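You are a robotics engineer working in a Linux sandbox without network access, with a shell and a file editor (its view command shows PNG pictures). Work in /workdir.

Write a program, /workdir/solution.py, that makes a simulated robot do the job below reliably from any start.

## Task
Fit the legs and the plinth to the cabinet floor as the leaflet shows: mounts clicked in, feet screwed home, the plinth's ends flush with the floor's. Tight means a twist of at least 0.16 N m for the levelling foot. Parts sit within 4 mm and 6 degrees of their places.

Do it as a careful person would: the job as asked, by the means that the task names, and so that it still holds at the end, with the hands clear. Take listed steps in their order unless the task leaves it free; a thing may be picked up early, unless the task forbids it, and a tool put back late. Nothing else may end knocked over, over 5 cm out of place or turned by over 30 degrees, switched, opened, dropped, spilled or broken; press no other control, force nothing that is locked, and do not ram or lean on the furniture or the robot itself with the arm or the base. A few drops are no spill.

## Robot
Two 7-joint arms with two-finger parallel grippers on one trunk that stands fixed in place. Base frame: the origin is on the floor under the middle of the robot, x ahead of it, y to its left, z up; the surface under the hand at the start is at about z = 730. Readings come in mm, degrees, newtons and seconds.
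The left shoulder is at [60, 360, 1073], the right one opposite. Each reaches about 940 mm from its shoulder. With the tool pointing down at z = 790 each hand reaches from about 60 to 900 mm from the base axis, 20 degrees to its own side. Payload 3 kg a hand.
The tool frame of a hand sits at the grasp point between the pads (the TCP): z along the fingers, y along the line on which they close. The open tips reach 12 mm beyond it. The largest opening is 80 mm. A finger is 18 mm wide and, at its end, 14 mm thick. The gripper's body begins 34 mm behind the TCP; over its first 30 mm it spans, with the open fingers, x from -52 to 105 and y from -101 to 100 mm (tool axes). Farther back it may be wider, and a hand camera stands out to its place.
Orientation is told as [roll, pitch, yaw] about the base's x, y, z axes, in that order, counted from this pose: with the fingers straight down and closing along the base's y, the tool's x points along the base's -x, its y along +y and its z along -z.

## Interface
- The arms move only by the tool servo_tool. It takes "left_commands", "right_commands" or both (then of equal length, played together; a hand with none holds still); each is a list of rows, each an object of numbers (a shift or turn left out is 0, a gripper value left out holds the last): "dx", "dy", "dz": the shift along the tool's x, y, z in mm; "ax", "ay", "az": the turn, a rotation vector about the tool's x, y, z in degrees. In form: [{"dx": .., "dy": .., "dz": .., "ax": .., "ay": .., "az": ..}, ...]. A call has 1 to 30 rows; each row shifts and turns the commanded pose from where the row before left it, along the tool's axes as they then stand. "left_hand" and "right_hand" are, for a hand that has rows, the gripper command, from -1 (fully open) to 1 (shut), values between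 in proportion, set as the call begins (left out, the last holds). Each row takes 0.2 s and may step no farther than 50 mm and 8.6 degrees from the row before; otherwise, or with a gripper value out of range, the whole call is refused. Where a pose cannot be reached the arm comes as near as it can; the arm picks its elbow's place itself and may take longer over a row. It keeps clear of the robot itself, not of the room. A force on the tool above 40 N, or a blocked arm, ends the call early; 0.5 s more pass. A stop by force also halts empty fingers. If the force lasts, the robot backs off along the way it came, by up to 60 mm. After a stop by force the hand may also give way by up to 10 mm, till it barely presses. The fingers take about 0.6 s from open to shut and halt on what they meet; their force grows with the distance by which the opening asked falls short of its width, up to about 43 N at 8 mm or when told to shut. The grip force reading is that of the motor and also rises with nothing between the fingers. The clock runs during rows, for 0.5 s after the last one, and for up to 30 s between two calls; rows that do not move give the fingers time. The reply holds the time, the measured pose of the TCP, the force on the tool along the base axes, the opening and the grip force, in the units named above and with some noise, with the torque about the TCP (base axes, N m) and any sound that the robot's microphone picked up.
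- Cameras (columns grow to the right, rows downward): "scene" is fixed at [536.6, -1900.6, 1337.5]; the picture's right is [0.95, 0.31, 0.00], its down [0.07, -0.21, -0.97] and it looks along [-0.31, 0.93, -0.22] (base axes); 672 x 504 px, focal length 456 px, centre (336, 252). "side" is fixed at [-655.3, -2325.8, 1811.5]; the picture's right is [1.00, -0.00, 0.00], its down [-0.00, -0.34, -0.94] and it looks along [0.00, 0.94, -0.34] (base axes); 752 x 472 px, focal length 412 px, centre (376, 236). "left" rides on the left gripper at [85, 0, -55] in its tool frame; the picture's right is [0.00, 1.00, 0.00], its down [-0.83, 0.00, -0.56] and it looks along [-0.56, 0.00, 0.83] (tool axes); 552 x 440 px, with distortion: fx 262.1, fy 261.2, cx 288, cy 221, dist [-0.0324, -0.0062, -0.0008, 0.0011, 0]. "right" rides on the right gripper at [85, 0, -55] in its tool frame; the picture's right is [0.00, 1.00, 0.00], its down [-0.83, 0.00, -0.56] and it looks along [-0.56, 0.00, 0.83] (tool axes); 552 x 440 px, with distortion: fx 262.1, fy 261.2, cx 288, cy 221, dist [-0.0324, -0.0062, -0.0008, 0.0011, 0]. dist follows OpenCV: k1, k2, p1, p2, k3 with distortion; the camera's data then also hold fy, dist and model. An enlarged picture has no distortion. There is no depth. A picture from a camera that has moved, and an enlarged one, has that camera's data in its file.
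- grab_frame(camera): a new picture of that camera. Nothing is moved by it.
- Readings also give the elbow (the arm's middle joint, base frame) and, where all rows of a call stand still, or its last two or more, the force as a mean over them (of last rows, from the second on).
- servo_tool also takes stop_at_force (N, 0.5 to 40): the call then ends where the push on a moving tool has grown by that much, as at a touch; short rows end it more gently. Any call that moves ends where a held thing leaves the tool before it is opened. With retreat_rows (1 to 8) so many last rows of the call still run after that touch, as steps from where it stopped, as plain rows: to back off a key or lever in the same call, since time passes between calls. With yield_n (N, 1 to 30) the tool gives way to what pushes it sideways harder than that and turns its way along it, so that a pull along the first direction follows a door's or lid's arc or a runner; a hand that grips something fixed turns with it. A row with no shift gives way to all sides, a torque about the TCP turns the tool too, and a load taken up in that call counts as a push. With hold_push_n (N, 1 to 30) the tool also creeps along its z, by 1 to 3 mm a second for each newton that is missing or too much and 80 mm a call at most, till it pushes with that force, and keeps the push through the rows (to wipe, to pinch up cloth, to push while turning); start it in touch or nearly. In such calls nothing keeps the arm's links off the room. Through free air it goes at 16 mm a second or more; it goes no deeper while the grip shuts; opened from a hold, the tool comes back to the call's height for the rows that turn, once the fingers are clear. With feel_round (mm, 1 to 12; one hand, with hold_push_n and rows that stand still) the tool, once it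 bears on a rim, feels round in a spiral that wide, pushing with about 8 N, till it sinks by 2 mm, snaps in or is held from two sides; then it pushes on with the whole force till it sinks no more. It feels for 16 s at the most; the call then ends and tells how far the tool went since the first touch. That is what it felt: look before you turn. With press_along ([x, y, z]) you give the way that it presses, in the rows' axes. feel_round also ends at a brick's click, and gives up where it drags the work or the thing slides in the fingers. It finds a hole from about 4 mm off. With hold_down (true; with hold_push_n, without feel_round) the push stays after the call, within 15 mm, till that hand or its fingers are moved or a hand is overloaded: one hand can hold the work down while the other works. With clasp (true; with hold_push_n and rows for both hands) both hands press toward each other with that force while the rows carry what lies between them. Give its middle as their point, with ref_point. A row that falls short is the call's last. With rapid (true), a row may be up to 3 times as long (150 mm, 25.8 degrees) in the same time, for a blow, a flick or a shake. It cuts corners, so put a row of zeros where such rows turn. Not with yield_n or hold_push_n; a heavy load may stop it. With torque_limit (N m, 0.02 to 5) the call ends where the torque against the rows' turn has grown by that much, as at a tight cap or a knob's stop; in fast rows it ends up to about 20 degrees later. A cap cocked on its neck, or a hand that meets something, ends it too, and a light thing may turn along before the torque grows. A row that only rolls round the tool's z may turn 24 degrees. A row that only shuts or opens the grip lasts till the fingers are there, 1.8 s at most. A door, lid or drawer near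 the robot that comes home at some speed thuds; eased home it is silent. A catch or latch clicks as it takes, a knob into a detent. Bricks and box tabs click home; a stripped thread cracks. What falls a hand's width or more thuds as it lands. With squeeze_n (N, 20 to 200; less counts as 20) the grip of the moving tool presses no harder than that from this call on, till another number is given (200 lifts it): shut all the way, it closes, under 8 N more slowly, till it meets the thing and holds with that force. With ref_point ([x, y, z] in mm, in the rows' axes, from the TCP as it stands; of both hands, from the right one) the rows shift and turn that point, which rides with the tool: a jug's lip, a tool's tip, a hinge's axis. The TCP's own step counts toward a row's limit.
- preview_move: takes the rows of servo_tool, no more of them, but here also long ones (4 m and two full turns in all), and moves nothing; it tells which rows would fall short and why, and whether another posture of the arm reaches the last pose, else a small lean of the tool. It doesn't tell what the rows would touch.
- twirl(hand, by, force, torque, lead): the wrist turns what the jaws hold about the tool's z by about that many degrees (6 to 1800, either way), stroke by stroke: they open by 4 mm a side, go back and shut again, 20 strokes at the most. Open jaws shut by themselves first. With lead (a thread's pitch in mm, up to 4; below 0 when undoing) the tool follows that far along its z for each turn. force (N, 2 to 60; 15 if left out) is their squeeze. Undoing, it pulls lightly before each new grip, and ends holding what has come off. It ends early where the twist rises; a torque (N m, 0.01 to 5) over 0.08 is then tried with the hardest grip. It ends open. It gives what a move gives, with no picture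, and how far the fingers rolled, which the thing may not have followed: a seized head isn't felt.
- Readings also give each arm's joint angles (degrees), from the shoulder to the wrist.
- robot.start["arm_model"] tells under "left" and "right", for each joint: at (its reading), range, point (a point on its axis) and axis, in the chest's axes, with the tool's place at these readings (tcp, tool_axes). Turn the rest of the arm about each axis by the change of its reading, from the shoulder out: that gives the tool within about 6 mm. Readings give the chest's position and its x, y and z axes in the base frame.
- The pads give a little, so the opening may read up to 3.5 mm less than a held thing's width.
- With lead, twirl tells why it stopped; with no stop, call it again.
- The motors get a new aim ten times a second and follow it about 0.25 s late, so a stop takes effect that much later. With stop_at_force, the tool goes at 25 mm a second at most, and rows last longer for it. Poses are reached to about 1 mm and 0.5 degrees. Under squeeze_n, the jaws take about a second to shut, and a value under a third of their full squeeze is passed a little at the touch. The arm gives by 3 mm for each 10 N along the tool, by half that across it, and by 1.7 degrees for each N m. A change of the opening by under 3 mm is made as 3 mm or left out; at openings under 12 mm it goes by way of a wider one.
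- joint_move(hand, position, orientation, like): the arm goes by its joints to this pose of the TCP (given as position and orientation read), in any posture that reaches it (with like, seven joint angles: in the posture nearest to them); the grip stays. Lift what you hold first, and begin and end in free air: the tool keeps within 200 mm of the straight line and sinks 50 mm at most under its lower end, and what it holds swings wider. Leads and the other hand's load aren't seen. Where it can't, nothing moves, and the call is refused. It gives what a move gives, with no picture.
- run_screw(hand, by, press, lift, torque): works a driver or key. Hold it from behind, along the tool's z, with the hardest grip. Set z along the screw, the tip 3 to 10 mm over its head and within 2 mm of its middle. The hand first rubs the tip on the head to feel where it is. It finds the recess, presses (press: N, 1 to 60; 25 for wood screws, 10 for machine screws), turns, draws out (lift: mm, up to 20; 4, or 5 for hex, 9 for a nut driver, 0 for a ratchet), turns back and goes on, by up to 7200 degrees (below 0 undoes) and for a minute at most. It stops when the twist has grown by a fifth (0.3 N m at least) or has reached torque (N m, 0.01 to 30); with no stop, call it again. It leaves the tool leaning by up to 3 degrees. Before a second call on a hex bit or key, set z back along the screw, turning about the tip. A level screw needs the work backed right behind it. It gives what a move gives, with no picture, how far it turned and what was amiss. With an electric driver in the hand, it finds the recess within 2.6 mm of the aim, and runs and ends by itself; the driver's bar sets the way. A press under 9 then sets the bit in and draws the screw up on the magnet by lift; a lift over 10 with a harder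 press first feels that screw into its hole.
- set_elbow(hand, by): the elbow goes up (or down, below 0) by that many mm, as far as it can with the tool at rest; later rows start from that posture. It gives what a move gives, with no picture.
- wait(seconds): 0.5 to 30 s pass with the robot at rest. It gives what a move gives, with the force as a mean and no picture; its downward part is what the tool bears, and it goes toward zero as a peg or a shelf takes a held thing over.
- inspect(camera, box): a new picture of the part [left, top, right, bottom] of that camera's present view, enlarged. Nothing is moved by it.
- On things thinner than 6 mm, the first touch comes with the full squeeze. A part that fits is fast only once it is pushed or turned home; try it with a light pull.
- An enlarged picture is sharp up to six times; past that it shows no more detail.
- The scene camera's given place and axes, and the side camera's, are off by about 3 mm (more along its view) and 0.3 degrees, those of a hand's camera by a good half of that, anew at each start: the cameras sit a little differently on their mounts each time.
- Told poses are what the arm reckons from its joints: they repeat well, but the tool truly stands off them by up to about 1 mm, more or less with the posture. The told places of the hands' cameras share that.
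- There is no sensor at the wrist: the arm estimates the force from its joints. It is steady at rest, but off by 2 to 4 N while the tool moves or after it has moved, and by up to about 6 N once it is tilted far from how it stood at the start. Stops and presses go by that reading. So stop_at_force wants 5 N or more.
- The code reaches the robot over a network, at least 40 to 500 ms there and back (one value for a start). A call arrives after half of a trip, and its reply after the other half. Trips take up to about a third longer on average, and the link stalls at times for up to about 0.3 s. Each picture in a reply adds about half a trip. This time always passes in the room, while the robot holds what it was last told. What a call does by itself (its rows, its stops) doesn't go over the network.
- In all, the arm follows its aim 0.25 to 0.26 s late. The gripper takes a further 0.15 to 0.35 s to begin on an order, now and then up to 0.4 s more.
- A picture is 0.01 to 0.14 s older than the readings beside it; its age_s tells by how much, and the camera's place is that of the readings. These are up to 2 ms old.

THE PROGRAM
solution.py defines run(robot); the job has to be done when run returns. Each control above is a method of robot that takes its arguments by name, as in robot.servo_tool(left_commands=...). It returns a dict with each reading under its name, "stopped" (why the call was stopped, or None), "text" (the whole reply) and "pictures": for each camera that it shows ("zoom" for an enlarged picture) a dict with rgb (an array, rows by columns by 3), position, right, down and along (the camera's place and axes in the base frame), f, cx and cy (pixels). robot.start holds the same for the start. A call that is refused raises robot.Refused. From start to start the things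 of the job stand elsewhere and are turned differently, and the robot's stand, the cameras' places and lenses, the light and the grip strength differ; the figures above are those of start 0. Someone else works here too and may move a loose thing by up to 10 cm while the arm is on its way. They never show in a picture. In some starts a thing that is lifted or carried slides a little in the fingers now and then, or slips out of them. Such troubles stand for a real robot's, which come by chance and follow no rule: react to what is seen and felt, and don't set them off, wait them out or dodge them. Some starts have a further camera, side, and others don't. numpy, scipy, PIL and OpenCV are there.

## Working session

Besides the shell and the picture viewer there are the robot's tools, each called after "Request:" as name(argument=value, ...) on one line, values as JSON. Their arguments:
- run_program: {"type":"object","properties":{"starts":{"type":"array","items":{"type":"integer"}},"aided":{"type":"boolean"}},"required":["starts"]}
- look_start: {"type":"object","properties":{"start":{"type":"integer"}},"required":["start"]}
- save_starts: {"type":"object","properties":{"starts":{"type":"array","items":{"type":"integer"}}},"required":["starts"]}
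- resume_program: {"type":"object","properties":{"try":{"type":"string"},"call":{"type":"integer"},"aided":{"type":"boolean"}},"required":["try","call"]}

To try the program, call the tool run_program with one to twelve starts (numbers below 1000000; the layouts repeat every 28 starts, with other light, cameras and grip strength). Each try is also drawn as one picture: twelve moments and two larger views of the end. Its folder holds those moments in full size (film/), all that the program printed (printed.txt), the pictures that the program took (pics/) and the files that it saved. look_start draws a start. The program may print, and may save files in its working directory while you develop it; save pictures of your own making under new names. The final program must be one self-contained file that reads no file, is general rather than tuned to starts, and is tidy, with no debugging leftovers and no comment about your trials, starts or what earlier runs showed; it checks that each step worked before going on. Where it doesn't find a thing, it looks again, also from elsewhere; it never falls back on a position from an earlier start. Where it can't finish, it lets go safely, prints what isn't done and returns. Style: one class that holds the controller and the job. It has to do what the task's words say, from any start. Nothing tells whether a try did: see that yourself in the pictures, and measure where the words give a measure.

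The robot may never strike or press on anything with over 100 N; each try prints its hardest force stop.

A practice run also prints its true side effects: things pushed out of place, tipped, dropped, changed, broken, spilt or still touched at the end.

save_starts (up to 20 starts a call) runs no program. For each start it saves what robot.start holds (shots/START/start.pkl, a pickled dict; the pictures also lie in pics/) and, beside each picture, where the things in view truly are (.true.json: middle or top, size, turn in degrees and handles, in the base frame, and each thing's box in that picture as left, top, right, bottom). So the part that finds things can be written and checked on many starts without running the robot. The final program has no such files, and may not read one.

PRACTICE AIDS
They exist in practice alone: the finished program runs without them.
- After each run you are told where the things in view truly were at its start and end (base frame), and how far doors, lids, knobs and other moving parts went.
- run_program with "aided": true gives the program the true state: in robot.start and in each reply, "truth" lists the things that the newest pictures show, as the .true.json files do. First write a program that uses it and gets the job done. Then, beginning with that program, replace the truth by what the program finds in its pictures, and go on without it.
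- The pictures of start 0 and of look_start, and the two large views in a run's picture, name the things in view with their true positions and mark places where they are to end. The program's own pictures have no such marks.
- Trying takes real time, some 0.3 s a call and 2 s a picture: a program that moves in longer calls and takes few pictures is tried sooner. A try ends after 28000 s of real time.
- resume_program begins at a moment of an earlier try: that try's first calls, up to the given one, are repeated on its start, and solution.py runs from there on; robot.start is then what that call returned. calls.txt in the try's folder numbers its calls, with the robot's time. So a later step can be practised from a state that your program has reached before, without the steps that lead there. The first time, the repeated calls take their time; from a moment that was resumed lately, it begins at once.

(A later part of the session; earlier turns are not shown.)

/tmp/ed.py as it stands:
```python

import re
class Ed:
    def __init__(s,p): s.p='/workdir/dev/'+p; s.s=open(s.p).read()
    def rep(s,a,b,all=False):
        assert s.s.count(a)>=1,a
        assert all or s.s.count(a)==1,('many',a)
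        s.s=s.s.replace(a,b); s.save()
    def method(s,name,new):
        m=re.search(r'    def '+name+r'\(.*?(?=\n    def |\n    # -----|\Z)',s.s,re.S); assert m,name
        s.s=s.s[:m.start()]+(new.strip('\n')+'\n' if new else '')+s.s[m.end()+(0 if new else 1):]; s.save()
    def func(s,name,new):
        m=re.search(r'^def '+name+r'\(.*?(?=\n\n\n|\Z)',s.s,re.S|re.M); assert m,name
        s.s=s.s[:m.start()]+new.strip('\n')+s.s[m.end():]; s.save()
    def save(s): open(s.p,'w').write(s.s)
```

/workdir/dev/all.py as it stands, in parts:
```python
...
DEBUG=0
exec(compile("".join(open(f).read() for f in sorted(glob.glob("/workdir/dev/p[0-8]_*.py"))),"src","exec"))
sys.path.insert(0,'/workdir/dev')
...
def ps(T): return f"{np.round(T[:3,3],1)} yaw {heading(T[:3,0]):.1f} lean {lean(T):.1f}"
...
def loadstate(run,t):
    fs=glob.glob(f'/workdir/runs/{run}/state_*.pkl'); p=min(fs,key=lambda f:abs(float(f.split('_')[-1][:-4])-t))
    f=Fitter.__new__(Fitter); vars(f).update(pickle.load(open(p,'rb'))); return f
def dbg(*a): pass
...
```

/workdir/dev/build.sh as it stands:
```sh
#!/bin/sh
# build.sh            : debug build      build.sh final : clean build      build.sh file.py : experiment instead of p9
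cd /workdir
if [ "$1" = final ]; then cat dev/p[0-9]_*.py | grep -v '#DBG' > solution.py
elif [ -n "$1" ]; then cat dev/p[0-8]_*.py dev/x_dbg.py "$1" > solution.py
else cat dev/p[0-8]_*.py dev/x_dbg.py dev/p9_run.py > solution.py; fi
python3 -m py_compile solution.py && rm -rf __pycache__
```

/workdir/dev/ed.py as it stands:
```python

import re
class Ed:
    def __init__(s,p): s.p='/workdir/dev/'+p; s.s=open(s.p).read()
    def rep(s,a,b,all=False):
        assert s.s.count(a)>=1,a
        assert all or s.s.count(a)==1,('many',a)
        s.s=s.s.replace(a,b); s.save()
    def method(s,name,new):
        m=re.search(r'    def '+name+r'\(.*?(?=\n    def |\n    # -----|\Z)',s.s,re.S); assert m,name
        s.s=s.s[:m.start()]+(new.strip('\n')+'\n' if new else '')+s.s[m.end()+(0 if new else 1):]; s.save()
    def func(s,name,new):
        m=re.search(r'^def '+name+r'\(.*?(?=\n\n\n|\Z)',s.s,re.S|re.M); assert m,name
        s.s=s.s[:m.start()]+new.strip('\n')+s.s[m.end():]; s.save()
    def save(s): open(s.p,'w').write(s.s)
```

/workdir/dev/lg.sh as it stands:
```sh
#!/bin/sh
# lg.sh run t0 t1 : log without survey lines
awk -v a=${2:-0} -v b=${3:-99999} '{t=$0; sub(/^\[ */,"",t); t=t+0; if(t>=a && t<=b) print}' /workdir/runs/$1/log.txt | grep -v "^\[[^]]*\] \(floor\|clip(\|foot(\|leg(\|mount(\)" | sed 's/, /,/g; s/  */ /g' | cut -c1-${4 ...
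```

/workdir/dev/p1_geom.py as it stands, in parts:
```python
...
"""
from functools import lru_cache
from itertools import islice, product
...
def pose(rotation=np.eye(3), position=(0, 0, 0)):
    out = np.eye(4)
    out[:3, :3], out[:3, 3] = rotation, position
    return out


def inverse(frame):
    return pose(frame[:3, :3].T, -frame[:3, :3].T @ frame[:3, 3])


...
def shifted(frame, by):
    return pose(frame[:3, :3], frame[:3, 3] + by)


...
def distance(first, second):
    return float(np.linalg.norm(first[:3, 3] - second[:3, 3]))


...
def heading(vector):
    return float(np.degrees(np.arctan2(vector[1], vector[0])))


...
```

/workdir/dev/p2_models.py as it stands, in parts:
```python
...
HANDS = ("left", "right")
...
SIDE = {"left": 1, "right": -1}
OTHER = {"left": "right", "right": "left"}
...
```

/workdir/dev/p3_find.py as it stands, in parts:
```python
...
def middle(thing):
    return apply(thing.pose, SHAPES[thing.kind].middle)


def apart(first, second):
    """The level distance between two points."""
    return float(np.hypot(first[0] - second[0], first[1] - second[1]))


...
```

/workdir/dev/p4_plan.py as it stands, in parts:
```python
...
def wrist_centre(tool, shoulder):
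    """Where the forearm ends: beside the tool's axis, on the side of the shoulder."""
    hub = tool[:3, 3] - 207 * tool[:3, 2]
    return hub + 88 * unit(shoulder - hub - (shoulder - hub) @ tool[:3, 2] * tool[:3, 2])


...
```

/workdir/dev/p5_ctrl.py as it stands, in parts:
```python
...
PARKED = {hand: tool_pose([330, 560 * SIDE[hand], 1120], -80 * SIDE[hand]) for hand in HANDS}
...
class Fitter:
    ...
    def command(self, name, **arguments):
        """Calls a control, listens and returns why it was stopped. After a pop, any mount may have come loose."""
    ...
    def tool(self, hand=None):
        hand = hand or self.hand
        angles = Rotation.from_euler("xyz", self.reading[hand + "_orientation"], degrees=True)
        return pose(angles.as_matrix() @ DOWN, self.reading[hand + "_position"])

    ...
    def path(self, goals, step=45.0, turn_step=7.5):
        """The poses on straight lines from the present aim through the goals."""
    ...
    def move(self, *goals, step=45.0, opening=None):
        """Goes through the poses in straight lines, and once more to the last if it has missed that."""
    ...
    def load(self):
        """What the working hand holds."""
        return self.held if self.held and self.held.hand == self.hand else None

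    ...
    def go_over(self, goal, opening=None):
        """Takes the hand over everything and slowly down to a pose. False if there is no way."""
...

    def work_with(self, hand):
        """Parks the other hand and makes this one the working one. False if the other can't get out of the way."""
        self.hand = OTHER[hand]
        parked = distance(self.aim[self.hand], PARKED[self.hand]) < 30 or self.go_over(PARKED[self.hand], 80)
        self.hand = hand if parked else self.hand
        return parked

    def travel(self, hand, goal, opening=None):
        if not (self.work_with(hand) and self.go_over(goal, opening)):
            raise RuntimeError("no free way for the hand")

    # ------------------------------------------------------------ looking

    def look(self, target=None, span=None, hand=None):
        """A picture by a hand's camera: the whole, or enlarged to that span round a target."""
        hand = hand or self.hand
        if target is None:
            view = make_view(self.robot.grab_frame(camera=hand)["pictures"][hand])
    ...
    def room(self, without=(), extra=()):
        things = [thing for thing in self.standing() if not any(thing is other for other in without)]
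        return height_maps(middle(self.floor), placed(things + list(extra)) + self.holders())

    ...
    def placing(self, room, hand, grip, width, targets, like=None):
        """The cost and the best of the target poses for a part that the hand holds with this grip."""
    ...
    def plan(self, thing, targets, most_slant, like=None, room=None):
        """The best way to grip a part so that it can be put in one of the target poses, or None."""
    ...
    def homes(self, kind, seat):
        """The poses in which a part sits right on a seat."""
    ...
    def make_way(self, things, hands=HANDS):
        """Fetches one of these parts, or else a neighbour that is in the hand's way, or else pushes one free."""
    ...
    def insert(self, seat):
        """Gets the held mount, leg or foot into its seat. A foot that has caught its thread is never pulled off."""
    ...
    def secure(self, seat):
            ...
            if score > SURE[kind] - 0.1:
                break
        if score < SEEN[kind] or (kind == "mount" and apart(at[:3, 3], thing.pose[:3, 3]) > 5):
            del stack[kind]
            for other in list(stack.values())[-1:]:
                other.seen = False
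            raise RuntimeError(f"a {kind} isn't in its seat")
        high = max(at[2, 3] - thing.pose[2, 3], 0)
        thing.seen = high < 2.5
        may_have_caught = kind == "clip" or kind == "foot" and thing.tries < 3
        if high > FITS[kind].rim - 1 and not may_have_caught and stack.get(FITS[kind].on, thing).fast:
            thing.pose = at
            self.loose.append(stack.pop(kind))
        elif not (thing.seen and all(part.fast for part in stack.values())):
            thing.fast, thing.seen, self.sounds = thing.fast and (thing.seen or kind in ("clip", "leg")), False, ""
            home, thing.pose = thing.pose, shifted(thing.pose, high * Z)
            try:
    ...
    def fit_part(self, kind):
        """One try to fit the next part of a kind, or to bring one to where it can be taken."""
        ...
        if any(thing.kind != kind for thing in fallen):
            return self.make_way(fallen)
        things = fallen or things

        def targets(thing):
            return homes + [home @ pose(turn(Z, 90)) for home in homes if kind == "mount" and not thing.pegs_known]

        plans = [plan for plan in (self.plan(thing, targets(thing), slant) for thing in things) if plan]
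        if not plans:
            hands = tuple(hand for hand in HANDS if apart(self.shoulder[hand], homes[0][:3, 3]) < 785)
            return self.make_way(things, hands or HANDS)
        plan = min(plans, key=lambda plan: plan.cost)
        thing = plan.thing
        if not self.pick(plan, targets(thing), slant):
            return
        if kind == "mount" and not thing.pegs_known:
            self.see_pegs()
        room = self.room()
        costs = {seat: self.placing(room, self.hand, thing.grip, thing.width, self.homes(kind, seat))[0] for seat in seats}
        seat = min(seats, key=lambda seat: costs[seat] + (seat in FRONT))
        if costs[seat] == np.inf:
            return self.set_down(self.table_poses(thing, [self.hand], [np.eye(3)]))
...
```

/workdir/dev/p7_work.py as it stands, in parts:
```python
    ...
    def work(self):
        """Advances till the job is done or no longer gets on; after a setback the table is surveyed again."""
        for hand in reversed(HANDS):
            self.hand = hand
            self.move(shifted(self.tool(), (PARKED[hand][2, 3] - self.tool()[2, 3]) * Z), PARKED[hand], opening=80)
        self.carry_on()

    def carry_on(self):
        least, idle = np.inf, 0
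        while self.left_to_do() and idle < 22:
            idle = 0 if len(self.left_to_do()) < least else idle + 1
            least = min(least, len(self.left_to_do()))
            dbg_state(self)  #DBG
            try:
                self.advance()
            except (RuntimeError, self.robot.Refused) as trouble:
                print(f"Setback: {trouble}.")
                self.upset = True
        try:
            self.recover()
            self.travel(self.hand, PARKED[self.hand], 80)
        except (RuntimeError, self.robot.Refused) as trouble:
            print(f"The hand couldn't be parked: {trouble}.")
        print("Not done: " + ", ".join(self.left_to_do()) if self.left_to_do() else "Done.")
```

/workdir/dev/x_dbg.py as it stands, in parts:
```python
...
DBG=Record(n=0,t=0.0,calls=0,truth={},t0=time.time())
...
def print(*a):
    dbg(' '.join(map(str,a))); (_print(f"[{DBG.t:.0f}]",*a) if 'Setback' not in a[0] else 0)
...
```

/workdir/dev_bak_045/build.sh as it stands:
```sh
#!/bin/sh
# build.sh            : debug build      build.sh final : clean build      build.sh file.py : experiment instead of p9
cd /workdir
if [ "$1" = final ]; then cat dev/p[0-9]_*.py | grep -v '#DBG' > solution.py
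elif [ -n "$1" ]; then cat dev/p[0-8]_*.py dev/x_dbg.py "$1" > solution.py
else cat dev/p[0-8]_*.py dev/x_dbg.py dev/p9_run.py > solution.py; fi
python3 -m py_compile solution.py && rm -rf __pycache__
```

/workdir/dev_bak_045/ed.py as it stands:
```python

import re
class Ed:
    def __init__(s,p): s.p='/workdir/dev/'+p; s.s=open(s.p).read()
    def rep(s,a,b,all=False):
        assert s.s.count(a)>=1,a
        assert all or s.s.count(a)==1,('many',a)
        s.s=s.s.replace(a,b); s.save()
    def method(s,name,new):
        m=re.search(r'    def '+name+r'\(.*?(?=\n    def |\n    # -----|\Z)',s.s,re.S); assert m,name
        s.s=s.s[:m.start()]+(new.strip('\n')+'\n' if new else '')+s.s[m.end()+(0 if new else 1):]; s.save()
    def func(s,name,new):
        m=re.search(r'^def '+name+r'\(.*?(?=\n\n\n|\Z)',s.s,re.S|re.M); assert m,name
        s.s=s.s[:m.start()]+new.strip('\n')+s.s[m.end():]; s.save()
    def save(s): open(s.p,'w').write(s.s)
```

```bash
cd /workdir && python3 - <<'P'
import sys
sys.path.insert(0,'/workdir/dev')
from ed import Ed
e=Ed('p5_ctrl.py')
e.method('work_with','''
    def drift(self):
        """How many degrees the shoulder has turned away from the wrist. With use, it drifts round to its stop."""
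        way = wrist_centre(self.tool(), self.shoulder[self.hand]) - self.shoulder[self.hand]
        return self.reading[self.hand + "_joint angles"][0] + SIDE[self.hand] * heading(way)

    def park(self):
        """Takes the empty hand out of the way, and there turns a drifted shoulder back. False if there is no way."""
        hand = self.hand
        if distance(self.aim[hand], PARKED[hand]) > 30 and not self.go_over(PARKED[hand], 80):
            return False
        if abs(self.drift()) > 45:
            dbg(f"unwind {hand} {self.drift():.0f} {np.round(self.reading[hand + '_joint angles'])}")  #DBG
            natural = [self.reading[hand + "_joint angles"][0] - self.drift(), -30, 0, 140, 0, 70, -100]
            with suppress(self.robot.Refused):
                self.command("joint_move", hand=hand, position=self.reading[hand + "_position"],
                             orientation=self.reading[hand + "_orientation"], like=natural)
                self.aim[hand] = self.tool()
            dbg(f"   now {self.drift():.0f} {np.round(self.reading[hand + '_joint angles'])} {self.reading['stopped']}")  #DBG
        return True

    def work_with(self, hand):
        """Parks the other hand and makes this one the working one. False if the other can't get out of the way."""
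        self.hand = OTHER[hand]
        if self.park():
            self.hand = hand
        return self.hand == hand
''')
e.method('travel','''
    def travel(self, hand, goal, opening=None):
        """Takes a hand to a pose. An empty one whose shoulder has drifted far goes again, by way of its park."""
        arrived = self.work_with(hand) and self.go_over(goal, opening)
        if self.hand == hand and not self.load() and abs(self.drift()) > 75 and self.park():
            dbg(f"by way of the park to {ps(goal)}")  #DBG
            arrived = self.go_over(goal, opening)
        if not arrived:
            raise RuntimeError("no free way for the hand")
''')
e.rep("thing.seen = high < 2.5","thing.seen = high < min(1.5 + thing.tries, 5)")
e.rep('''        if not plans:
            hands = tuple(''','''        if not plans:
            crowd = [other for other in self.loose if other.kind != kind and apart(middle(other), homes[0][:3, 3]) < 160]
            if crowd and any(self.plan(thing, targets(thing), slant, room=self.room(crowd + [thing])) for thing in things):
                dbg(f"crowd {[(t.kind, np.round(middle(t)).tolist()) for t in crowd]}")  #DBG
                return self.make_way(sorted(crowd, key=lambda other: apart(middle(other), homes[0][:3, 3]) - 5 * middle(other)[2]))
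            hands = tuple(''')
Ed('p1_geom.py').rep("from functools import","from contextlib import suppress\nfrom functools import")
P
dev/build.sh; cat dev/all.py; dev/lg.sh 045_start54 0 2000 | grep -v "^\[[^]]*\] *f[0-9]\|hover\|carry" | head -70 | tail -42; ls runs/045_start54/state_* | head -30 | tr '\n' ' '
```

```text
import glob,json,pickle,time,sys
DEBUG=0
exec(compile("".join(open(f).read() for f in sorted(glob.glob("/workdir/dev/p[0-8]_*.py"))),"src","exec"))
sys.path.insert(0,'/workdir/dev')
from truth import things as true_things
KIND={'leg mount':'mount','plinth clip':'clip','cabinet leg':'leg','levelling foot':'foot','plinth board':'plinth'}
def true_parts(s):
    out=[]
    for t in true_things(s%28):
        k=KIND.get(t['name'])
        if k:
            R=turn(Z,t['yaw']-90*(k=='clip')+90*(k=='plinth')); c=np.array(t['centre'])
            out.append(Record(kind=k,centre=c,tilt=t['tilt'],pose=pose(R,c-R@SHAPES[k].middle),yaw=t['yaw']))
    return out
def load_view(f):
    d=json.load(open(f[:-4]+'.json')); d['rgb']=cv2.imread(f)[:,:,::-1].copy(); return make_view(d)
def survey_views(run,skip=0):
    fs=sorted(f for f in glob.glob(f'/workdir/runs/{run}/pics/*.png') if ('left' in f or 'right' in f) and '/000_' not in f)[skip:skip+8]
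    out=[]
    for f in fs:
        v=load_view(f); v.hand='left' if 'left' in f else 'right'
        v.blockers=[(box_body(np.vstack([finger_boxes(80),PALM_BOXES[:1]])),v.pose@inverse(CAMERA))]
        out.append(v)
    return out
def ps(T): return f"{np.round(T[:3,3],1)} yaw {heading(T[:3,0]):.1f} lean {lean(T):.1f}"
def sheet(ims,cols,out,sc=1):
    H=max(i.shape[0] for i in ims);W=max(i.shape[1] for i in ims); rows=(len(ims)+cols-1)//cols
    o=np.zeros((H*rows,W*cols,3),np.uint8)
    for k,i in enumerate(ims): o[k//cols*H:k//cols*H+i.shape[0],k%cols*W:k%cols*W+i.shape[1]]=i
    if sc!=1: o=cv2.resize(o,None,fx=sc,fy=sc,interpolation=cv2.INTER_AREA)
    cv2.imwrite(out,o)
def loadf(f):
    w,tag,kind,at,score,start=pickle.load(open(f,'rb')); w.rgb=cv2.imdecode(w.rgb,1); return w,tag,kind,at,score,start

def loadstate(run,t):
    fs=glob.glob(f'/workdir/runs/{run}/state_*.pkl'); p=min(fs,key=lambda f:abs(float(f.split('_')[-1][:-4])-t))
    f=Fitter.__new__(Fitter); vars(f).update(pickle.load(open(p,'rb'))); return f
def dbg(*a): pass
dbg_plan=dbg_fit=dbg_state=dbg_things=dbg_stray=dbg
def pic_view(f):
    v=load_view(f); v.hand='left' if 'left' in f else 'right'
    v.blockers=[(box_body(np.vstack([finger_boxes(80),PALM_BOXES[:1]])),v.pose@inverse(CAMERA))]
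    return v
def last_survey(run,t):
    """the 8 wide views taken last before time t"""
    calls=[l.split() for l in open(f'/workdir/runs/{run}/calls.txt')]
    n=sum(1 for c in calls if len(c)>3 and c[3].startswith('grab_frame') and float(c[1])<=t)
    fs=sorted((f for f in glob.glob(f'/workdir/runs/{run}/pics/*.png') if ('left' in f or 'right' in f) and '/000_' not in f),key=lambda f:int(f.split('/')[-1].split('_')[0]))
    return [pic_view(f) for f in fs[n-8:n]]
def crops(views,p,n=2,half=70,sc=3):
    out=[]
    for v in sorted(views,key=lambda v:apart(v.pose[:3,3],p))[:n]:
        c=project(v,np.array(p,float))[0].astype(int)
        im=cv2.copyMakeBorder(((v.rgb[:,:,::-1]/255.)**0.6*255).astype(np.uint8),200,200,200,200,cv2.BORDER_CONSTANT)[c[1]+200-half:c[1]+200+half,c[0]+200-half:c[0]+200+half]
        out.append(cv2.resize(im,None,fx=sc,fy=sc,interpolation=cv2.INTER_CUBIC))
    return out
[ 45s] pick mount [468.0,457.0,747.0] lean 0 left yaw -51 tilt 7 z 760.7 cost 2.1 real 156
[ 113s] enter mount [0.92,-0.14,0.29] (rim 10.6) [-1.5 0.6 1.4]
[ 118s] servo_tool left [642.7,161.7,776.6] F[-6.6,2.5,28.2] gap 29.4 snap 
[ 118s] pressed [ 0.38 0.11 -1.01] [-6.6 2.5 28.2] snap
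[ 125s] pick mount [671.0,503.0,747.0] lean 0 left yaw -20 tilt 7 z 760.5 cost 1.8 real 207
[ 162s] enter mount [0.54,-0.33,0.22] (rim 10.6) [-0.4 -1.4 0.3]
[ 167s] servo_tool left [546.8,-63.0,775.8] F[-4.0,3.9,29.9] gap 30.0 snap 
[ 167s] pressed [ 0.2 0.01 -1.27] [-4. 3.9 29.9] snap
[ 174s] pick mount [424.0,226.0,748.0] lean 0 left yaw -72 tilt 7 z 762.1 cost 1.8 real 257
[ 210s] enter mount [0.97,-0.1,0.23] (rim 10.6) [-1. 0.7 2.2]
[ 212s] servo_tool left [546.8,161.3,776.6] F[-1.3,2.1,19.6] gap 29.4 snap 
[ 215s] pressed [ 0.1 -0.05 -1.07] [-4.7 3.8 29.7] snap
[ 221s] pick mount [718.0,276.0,754.0] lean 0 left yaw -81 tilt 0 z 770.4 cost 3.5 real 298
[ 256s] pick mount [383.0,108.0,747.0] lean 0 left yaw -120 tilt 7 z 761.0 cost 1.8 real 328
[ 292s] enter mount [0.88,-0.17,0.2] (rim 10.6) [-0.8 -0.4 3.1]
[ 297s] servo_tool left [641.9,-62.3,776.8] F[-5.5,3.0,29.3] gap 29.4 snap 
[ 297s] pressed [ 0.3 0.25 -1. ] [-5.5 3. 29.3] snap
[ 304s] pick clip [526.0,341.0,747.0] lean 0 left yaw -71 tilt 0 z 745.6 cost 1.2 real 370
[ 334s] pick clip [446.0,355.0,747.0] lean 0 left yaw -92 tilt 0 z 745.1 cost 0.9 real 395
[ 362s] pick clip [383.0,108.0,747.0] lean 0 left yaw -11 tilt 0 z 745.0 cost 0.7 real 418
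[ 391s] pick clip [442.0,356.0,747.0] lean 0 left yaw -92 tilt 0 z 745.0 cost 1.0 real 441
[ 420s] pick clip [383.0,108.0,747.0] lean 0 left yaw -11 tilt 0 z 745.0 cost 0.7 real 463
[ 448s] pick clip [438.0,358.0,747.0] lean 0 left yaw -92 tilt 0 z 745.0 cost 1.1 real 485
[ 477s] pick clip [383.0,108.0,747.0] lean 0 left yaw -10 tilt 0 z 745.0 cost 0.7 real 507
[ 505s] pick clip [434.0,360.0,747.0] lean 0 left yaw -92 tilt 0 z 745.0 cost 1.1 real 528
[ 513s] Setback: a clip isn't where it was.
[ 555s] pick clip [525.0,354.0,747.0] lean 0 left yaw -90 tilt 0 z 745.4 cost 1.5 real 574
[ 598s] pick clip [498.0,314.0,747.0] lean 0 left yaw -90 tilt 0 z 745.0 cost 0.7 real 603
[ 622s] pick clip [472.0,316.0,747.0] lean 0 left yaw -90 tilt 0 z 745.0 cost 0.7 real 623
[ 645s] pick clip [383.0,108.0,747.0] lean 0 left yaw -10 tilt 0 z 745.0 cost 0.7 real 642
[ 674s] pick clip [473.0,318.0,747.0] lean 0 left yaw -90 tilt 0 z 745.0 cost 0.7 real 664
[ 703s] pick clip [383.0,107.0,747.0] lean 0 left yaw -10 tilt 0 z 745.0 cost 0.7 real 686
[ 732s] pick clip [471.0,319.0,747.0] lean 0 left yaw -90 tilt 0 z 745.0 cost 0.7 real 708
[ 760s] pick clip [470.0,322.0,747.0] lean 0 left yaw -90 tilt 0 z 745.0 cost 0.7 real 732
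[ 783s] pick clip [383.0,108.0,747.0] lean 0 left yaw -10 tilt 0 z 745.0 cost 0.7 real 752
[ 812s] pick clip [471.0,324.0,747.0] lean 0 left yaw -90 tilt 0 z 745.0 cost 0.7 real 774
[ 840s] pick clip [384.0,108.0,747.0] lean 0 left yaw -9 tilt 0 z 745.0 cost 0.7 real 796
[ 868s] pick clip [469.0,326.0,747.0] lean 0 left yaw -90 tilt 0 z 745.0 cost 0.7 real 817
[ 897s] pick clip [382.0,108.0,747.0] lean 0 left yaw -9 tilt 0 z 745.0 cost 0.7 real 839
[ 926s] pick clip [468.0,328.0,747.0] lean 0 left yaw -90 tilt 0 z 745.0 cost 0.7 real 861
[ 954s] pick clip [383.0,108.0,747.0] lean 0 left yaw -9 tilt 0 z 745.0 cost 0.7 real 883
[ 990s] Not done: clip,clip,leg,leg,leg,leg,foot,foot,foot,foot,plinth
runs/045_start54/state_0007.3.pkl runs/045_start54/state_0123.8.pkl runs/045_start54/state_0124.8.pkl runs/045_start54/state_0173.6.pkl runs/045_start54/state_0174.5.pkl runs/045_start54/state_0220.0.pkl runs/045_start54/state_0220.9.pkl runs/045_start54/state_0256.4.pkl runs/045_start54/state_0303.1.pkl runs/045_start54/state_0304.0.pkl runs/045_start54/state_0334.1.pkl runs/045_start54/state_0362.5.pkl runs/045_start54/state_0391.1.pkl runs/045_start54/state_0419.6.pkl runs/045_start54/state_0448.2.pkl runs/045_start54/state_0476.7.pkl runs/045_start54/state_0504.9.pkl runs/045_start54/state_0512.6.pkl runs/045_start54/state_0597.9.pkl runs/045_start54/state_0621.6.pkl runs/045_start54/state_0644.8.pkl runs/045_start54/state_0673.9.pkl runs/045_start54/state_0703.0.pkl runs/045_start54/state_0731.5.pkl runs/045_start54/state_0759.9.pkl runs/045_start54/state_0783.1.pkl runs/045_start54/state_0811.6.pkl runs/045_start54/state_0840.1.pkl runs/045_start54/state_0868.4.pkl runs/045_start54/state_0897.1.pkl 
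```

```bash
cd /workdir && cat > /tmp/t1.py <<'P'
exec(open('/workdir/dev/all.py').read())
def dbg(*a): print(*a)
f=loadstate('045_start54',304)
class Stop(Exception): pass
def pick(plan,targets,slant):
    print('pick',plan.thing.kind,np.round(middle(plan.thing)),plan.hand,round(plan.cost,1),slant)
    if slant is not None: raise Stop
    f.loose=[t for t in f.loose if t is not plan.thing]; f.held=plan.thing; plan.thing.grip=inverse(plan.tool)@plan.thing.pose; plan.thing.width=plan.width; f.hand=plan.hand
    return True
def set_down(targets):
    h=f.held; c,t=f.placing(f.room(),f.hand,h.grip,h.width,targets); h.pose=t; h.moves+=1; f.loose.append(h); f.held=None; print('  to',np.round(middle(h)),c)
f.pick=pick; f.set_down=set_down
print(np.round(middle(f.floor)),[(t.kind,np.round(middle(t)).tolist()) for t in f.loose])
for k in range(6):
    try: f.fit_part('clip')
    except Stop: break
P
python3 /tmp/t1.py
```

```text
[588.  52. 752.] [('foot', [420.0, -102.0, 744.0]), ('foot', [806.0, -334.0, 744.0]), ('foot', [478.0, -354.0, 743.0]), ('foot', [840.0, -2.0, 746.0]), ('leg', [377.0, -346.0, 769.0]), ('leg', [908.0, -84.0, 768.0]), ('clip', [526.0, 341.0, 747.0]), ('clip', [446.0, 355.0, 747.0]), ('leg', [545.0, -127.0, 769.0]), ('leg', [618.0, -128.0, 770.0])]
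crowd [('foot', [420.0, -102.0, 744.0]), ('leg', [545.0, -127.0, 769.0]), ('leg', [618.0, -128.0, 770.0])]
pick leg [ 545. -127.  769.] left 0.0 None
  to [384.   2. 769.] 0.0
pick clip [446. 355. 747.] left 3.1 16
```

```bash
cd /workdir && python3 - <<'P'
import sys
sys.path.insert(0,'/workdir/dev')
from ed import Ed
e=Ed('p7_work.py')
e.rep('''        for hand in reversed(HANDS):
            self.hand = hand
            self.move(shifted(self.tool(), (PARKED[hand][2, 3] - self.tool()[2, 3]) * Z), PARKED[hand], opening=80)
        self.carry_on()

    def carry_on(self):
''','')
e.rep('''            self.travel(self.hand, PARKED[self.hand], 80)
''','''            self.park()
''')
P
dev/build.sh; cat dev/p7_work.py | tail -22; python3 - <<'P'
import pickle
for s in range(28):
    d=pickle.load(open(f'/workdir/shots/{s}/start.pkl','rb'))
    print(s,d['left_position'],d['right_position'],d['left_orientation'],end=' | ') if s%3==0 else 0
P
```

```text
            self.fit_plinth()
        elif kind != "leg" or self.count("leg") or not self.bring_near():
            self.fit_part(kind)

    def work(self):
        """Advances till the job is done or no longer gets on; after a setback the table is surveyed again."""
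        least, idle = np.inf, 0
        while self.left_to_do() and idle < 22:
            idle = 0 if len(self.left_to_do()) < least else idle + 1
            least = min(least, len(self.left_to_do()))
            dbg_state(self)  #DBG
            try:
                self.advance()
            except (RuntimeError, self.robot.Refused) as trouble:
                print(f"Setback: {trouble}.")
                self.upset = True
        try:
            self.recover()
            self.park()
        except (RuntimeError, self.robot.Refused) as trouble:
            print(f"The hand couldn't be parked: {trouble}.")
        print("Not done: " + ", ".join(self.left_to_do()) if self.left_to_do() else "Done.")
0 [611.9, 286.6, 1078.4] [625.4, -284.9, 1027.2] [0.0, 0.0, 0.0] | 3 [480.0, 70.2, 1018.6] [491.1, -287.7, 1021.6] [0.0, 0.0, 0.0] | 6 [407.2, 53.4, 1079.8] [441.4, -352.7, 1074.9] [0.0, 0.0, 0.0] | 9 [542.9, 86.9, 1014.4] [519.4, -354.0, 1035.9] [0.0, 0.0, 0.0] | 12 [618.3, 205.6, 1006.4] [473.6, -273.9, 1031.1] [0.0, 0.0, 0.0] | 15 [600.3, 284.5, 1002.2] [499.7, -161.1, 1082.3] [0.0, 0.0, 0.0] | 18 [658.8, 218.7, 986.0] [626.8, -249.9, 995.4] [0.0, 0.0, 0.0] | 21 [593.9, 143.4, 992.4] [452.3, -362.0, 1068.4] [0.0, 0.0, 0.0] | 24 [599.0, 143.4, 1065.5] [629.7, -286.1, 1029.8] [0.0, 0.0, 0.0] | 27 [511.5, 211.8, 978.6] [556.9, -302.0, 1040.6] [0.0, 0.0, -0.1] | 
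```

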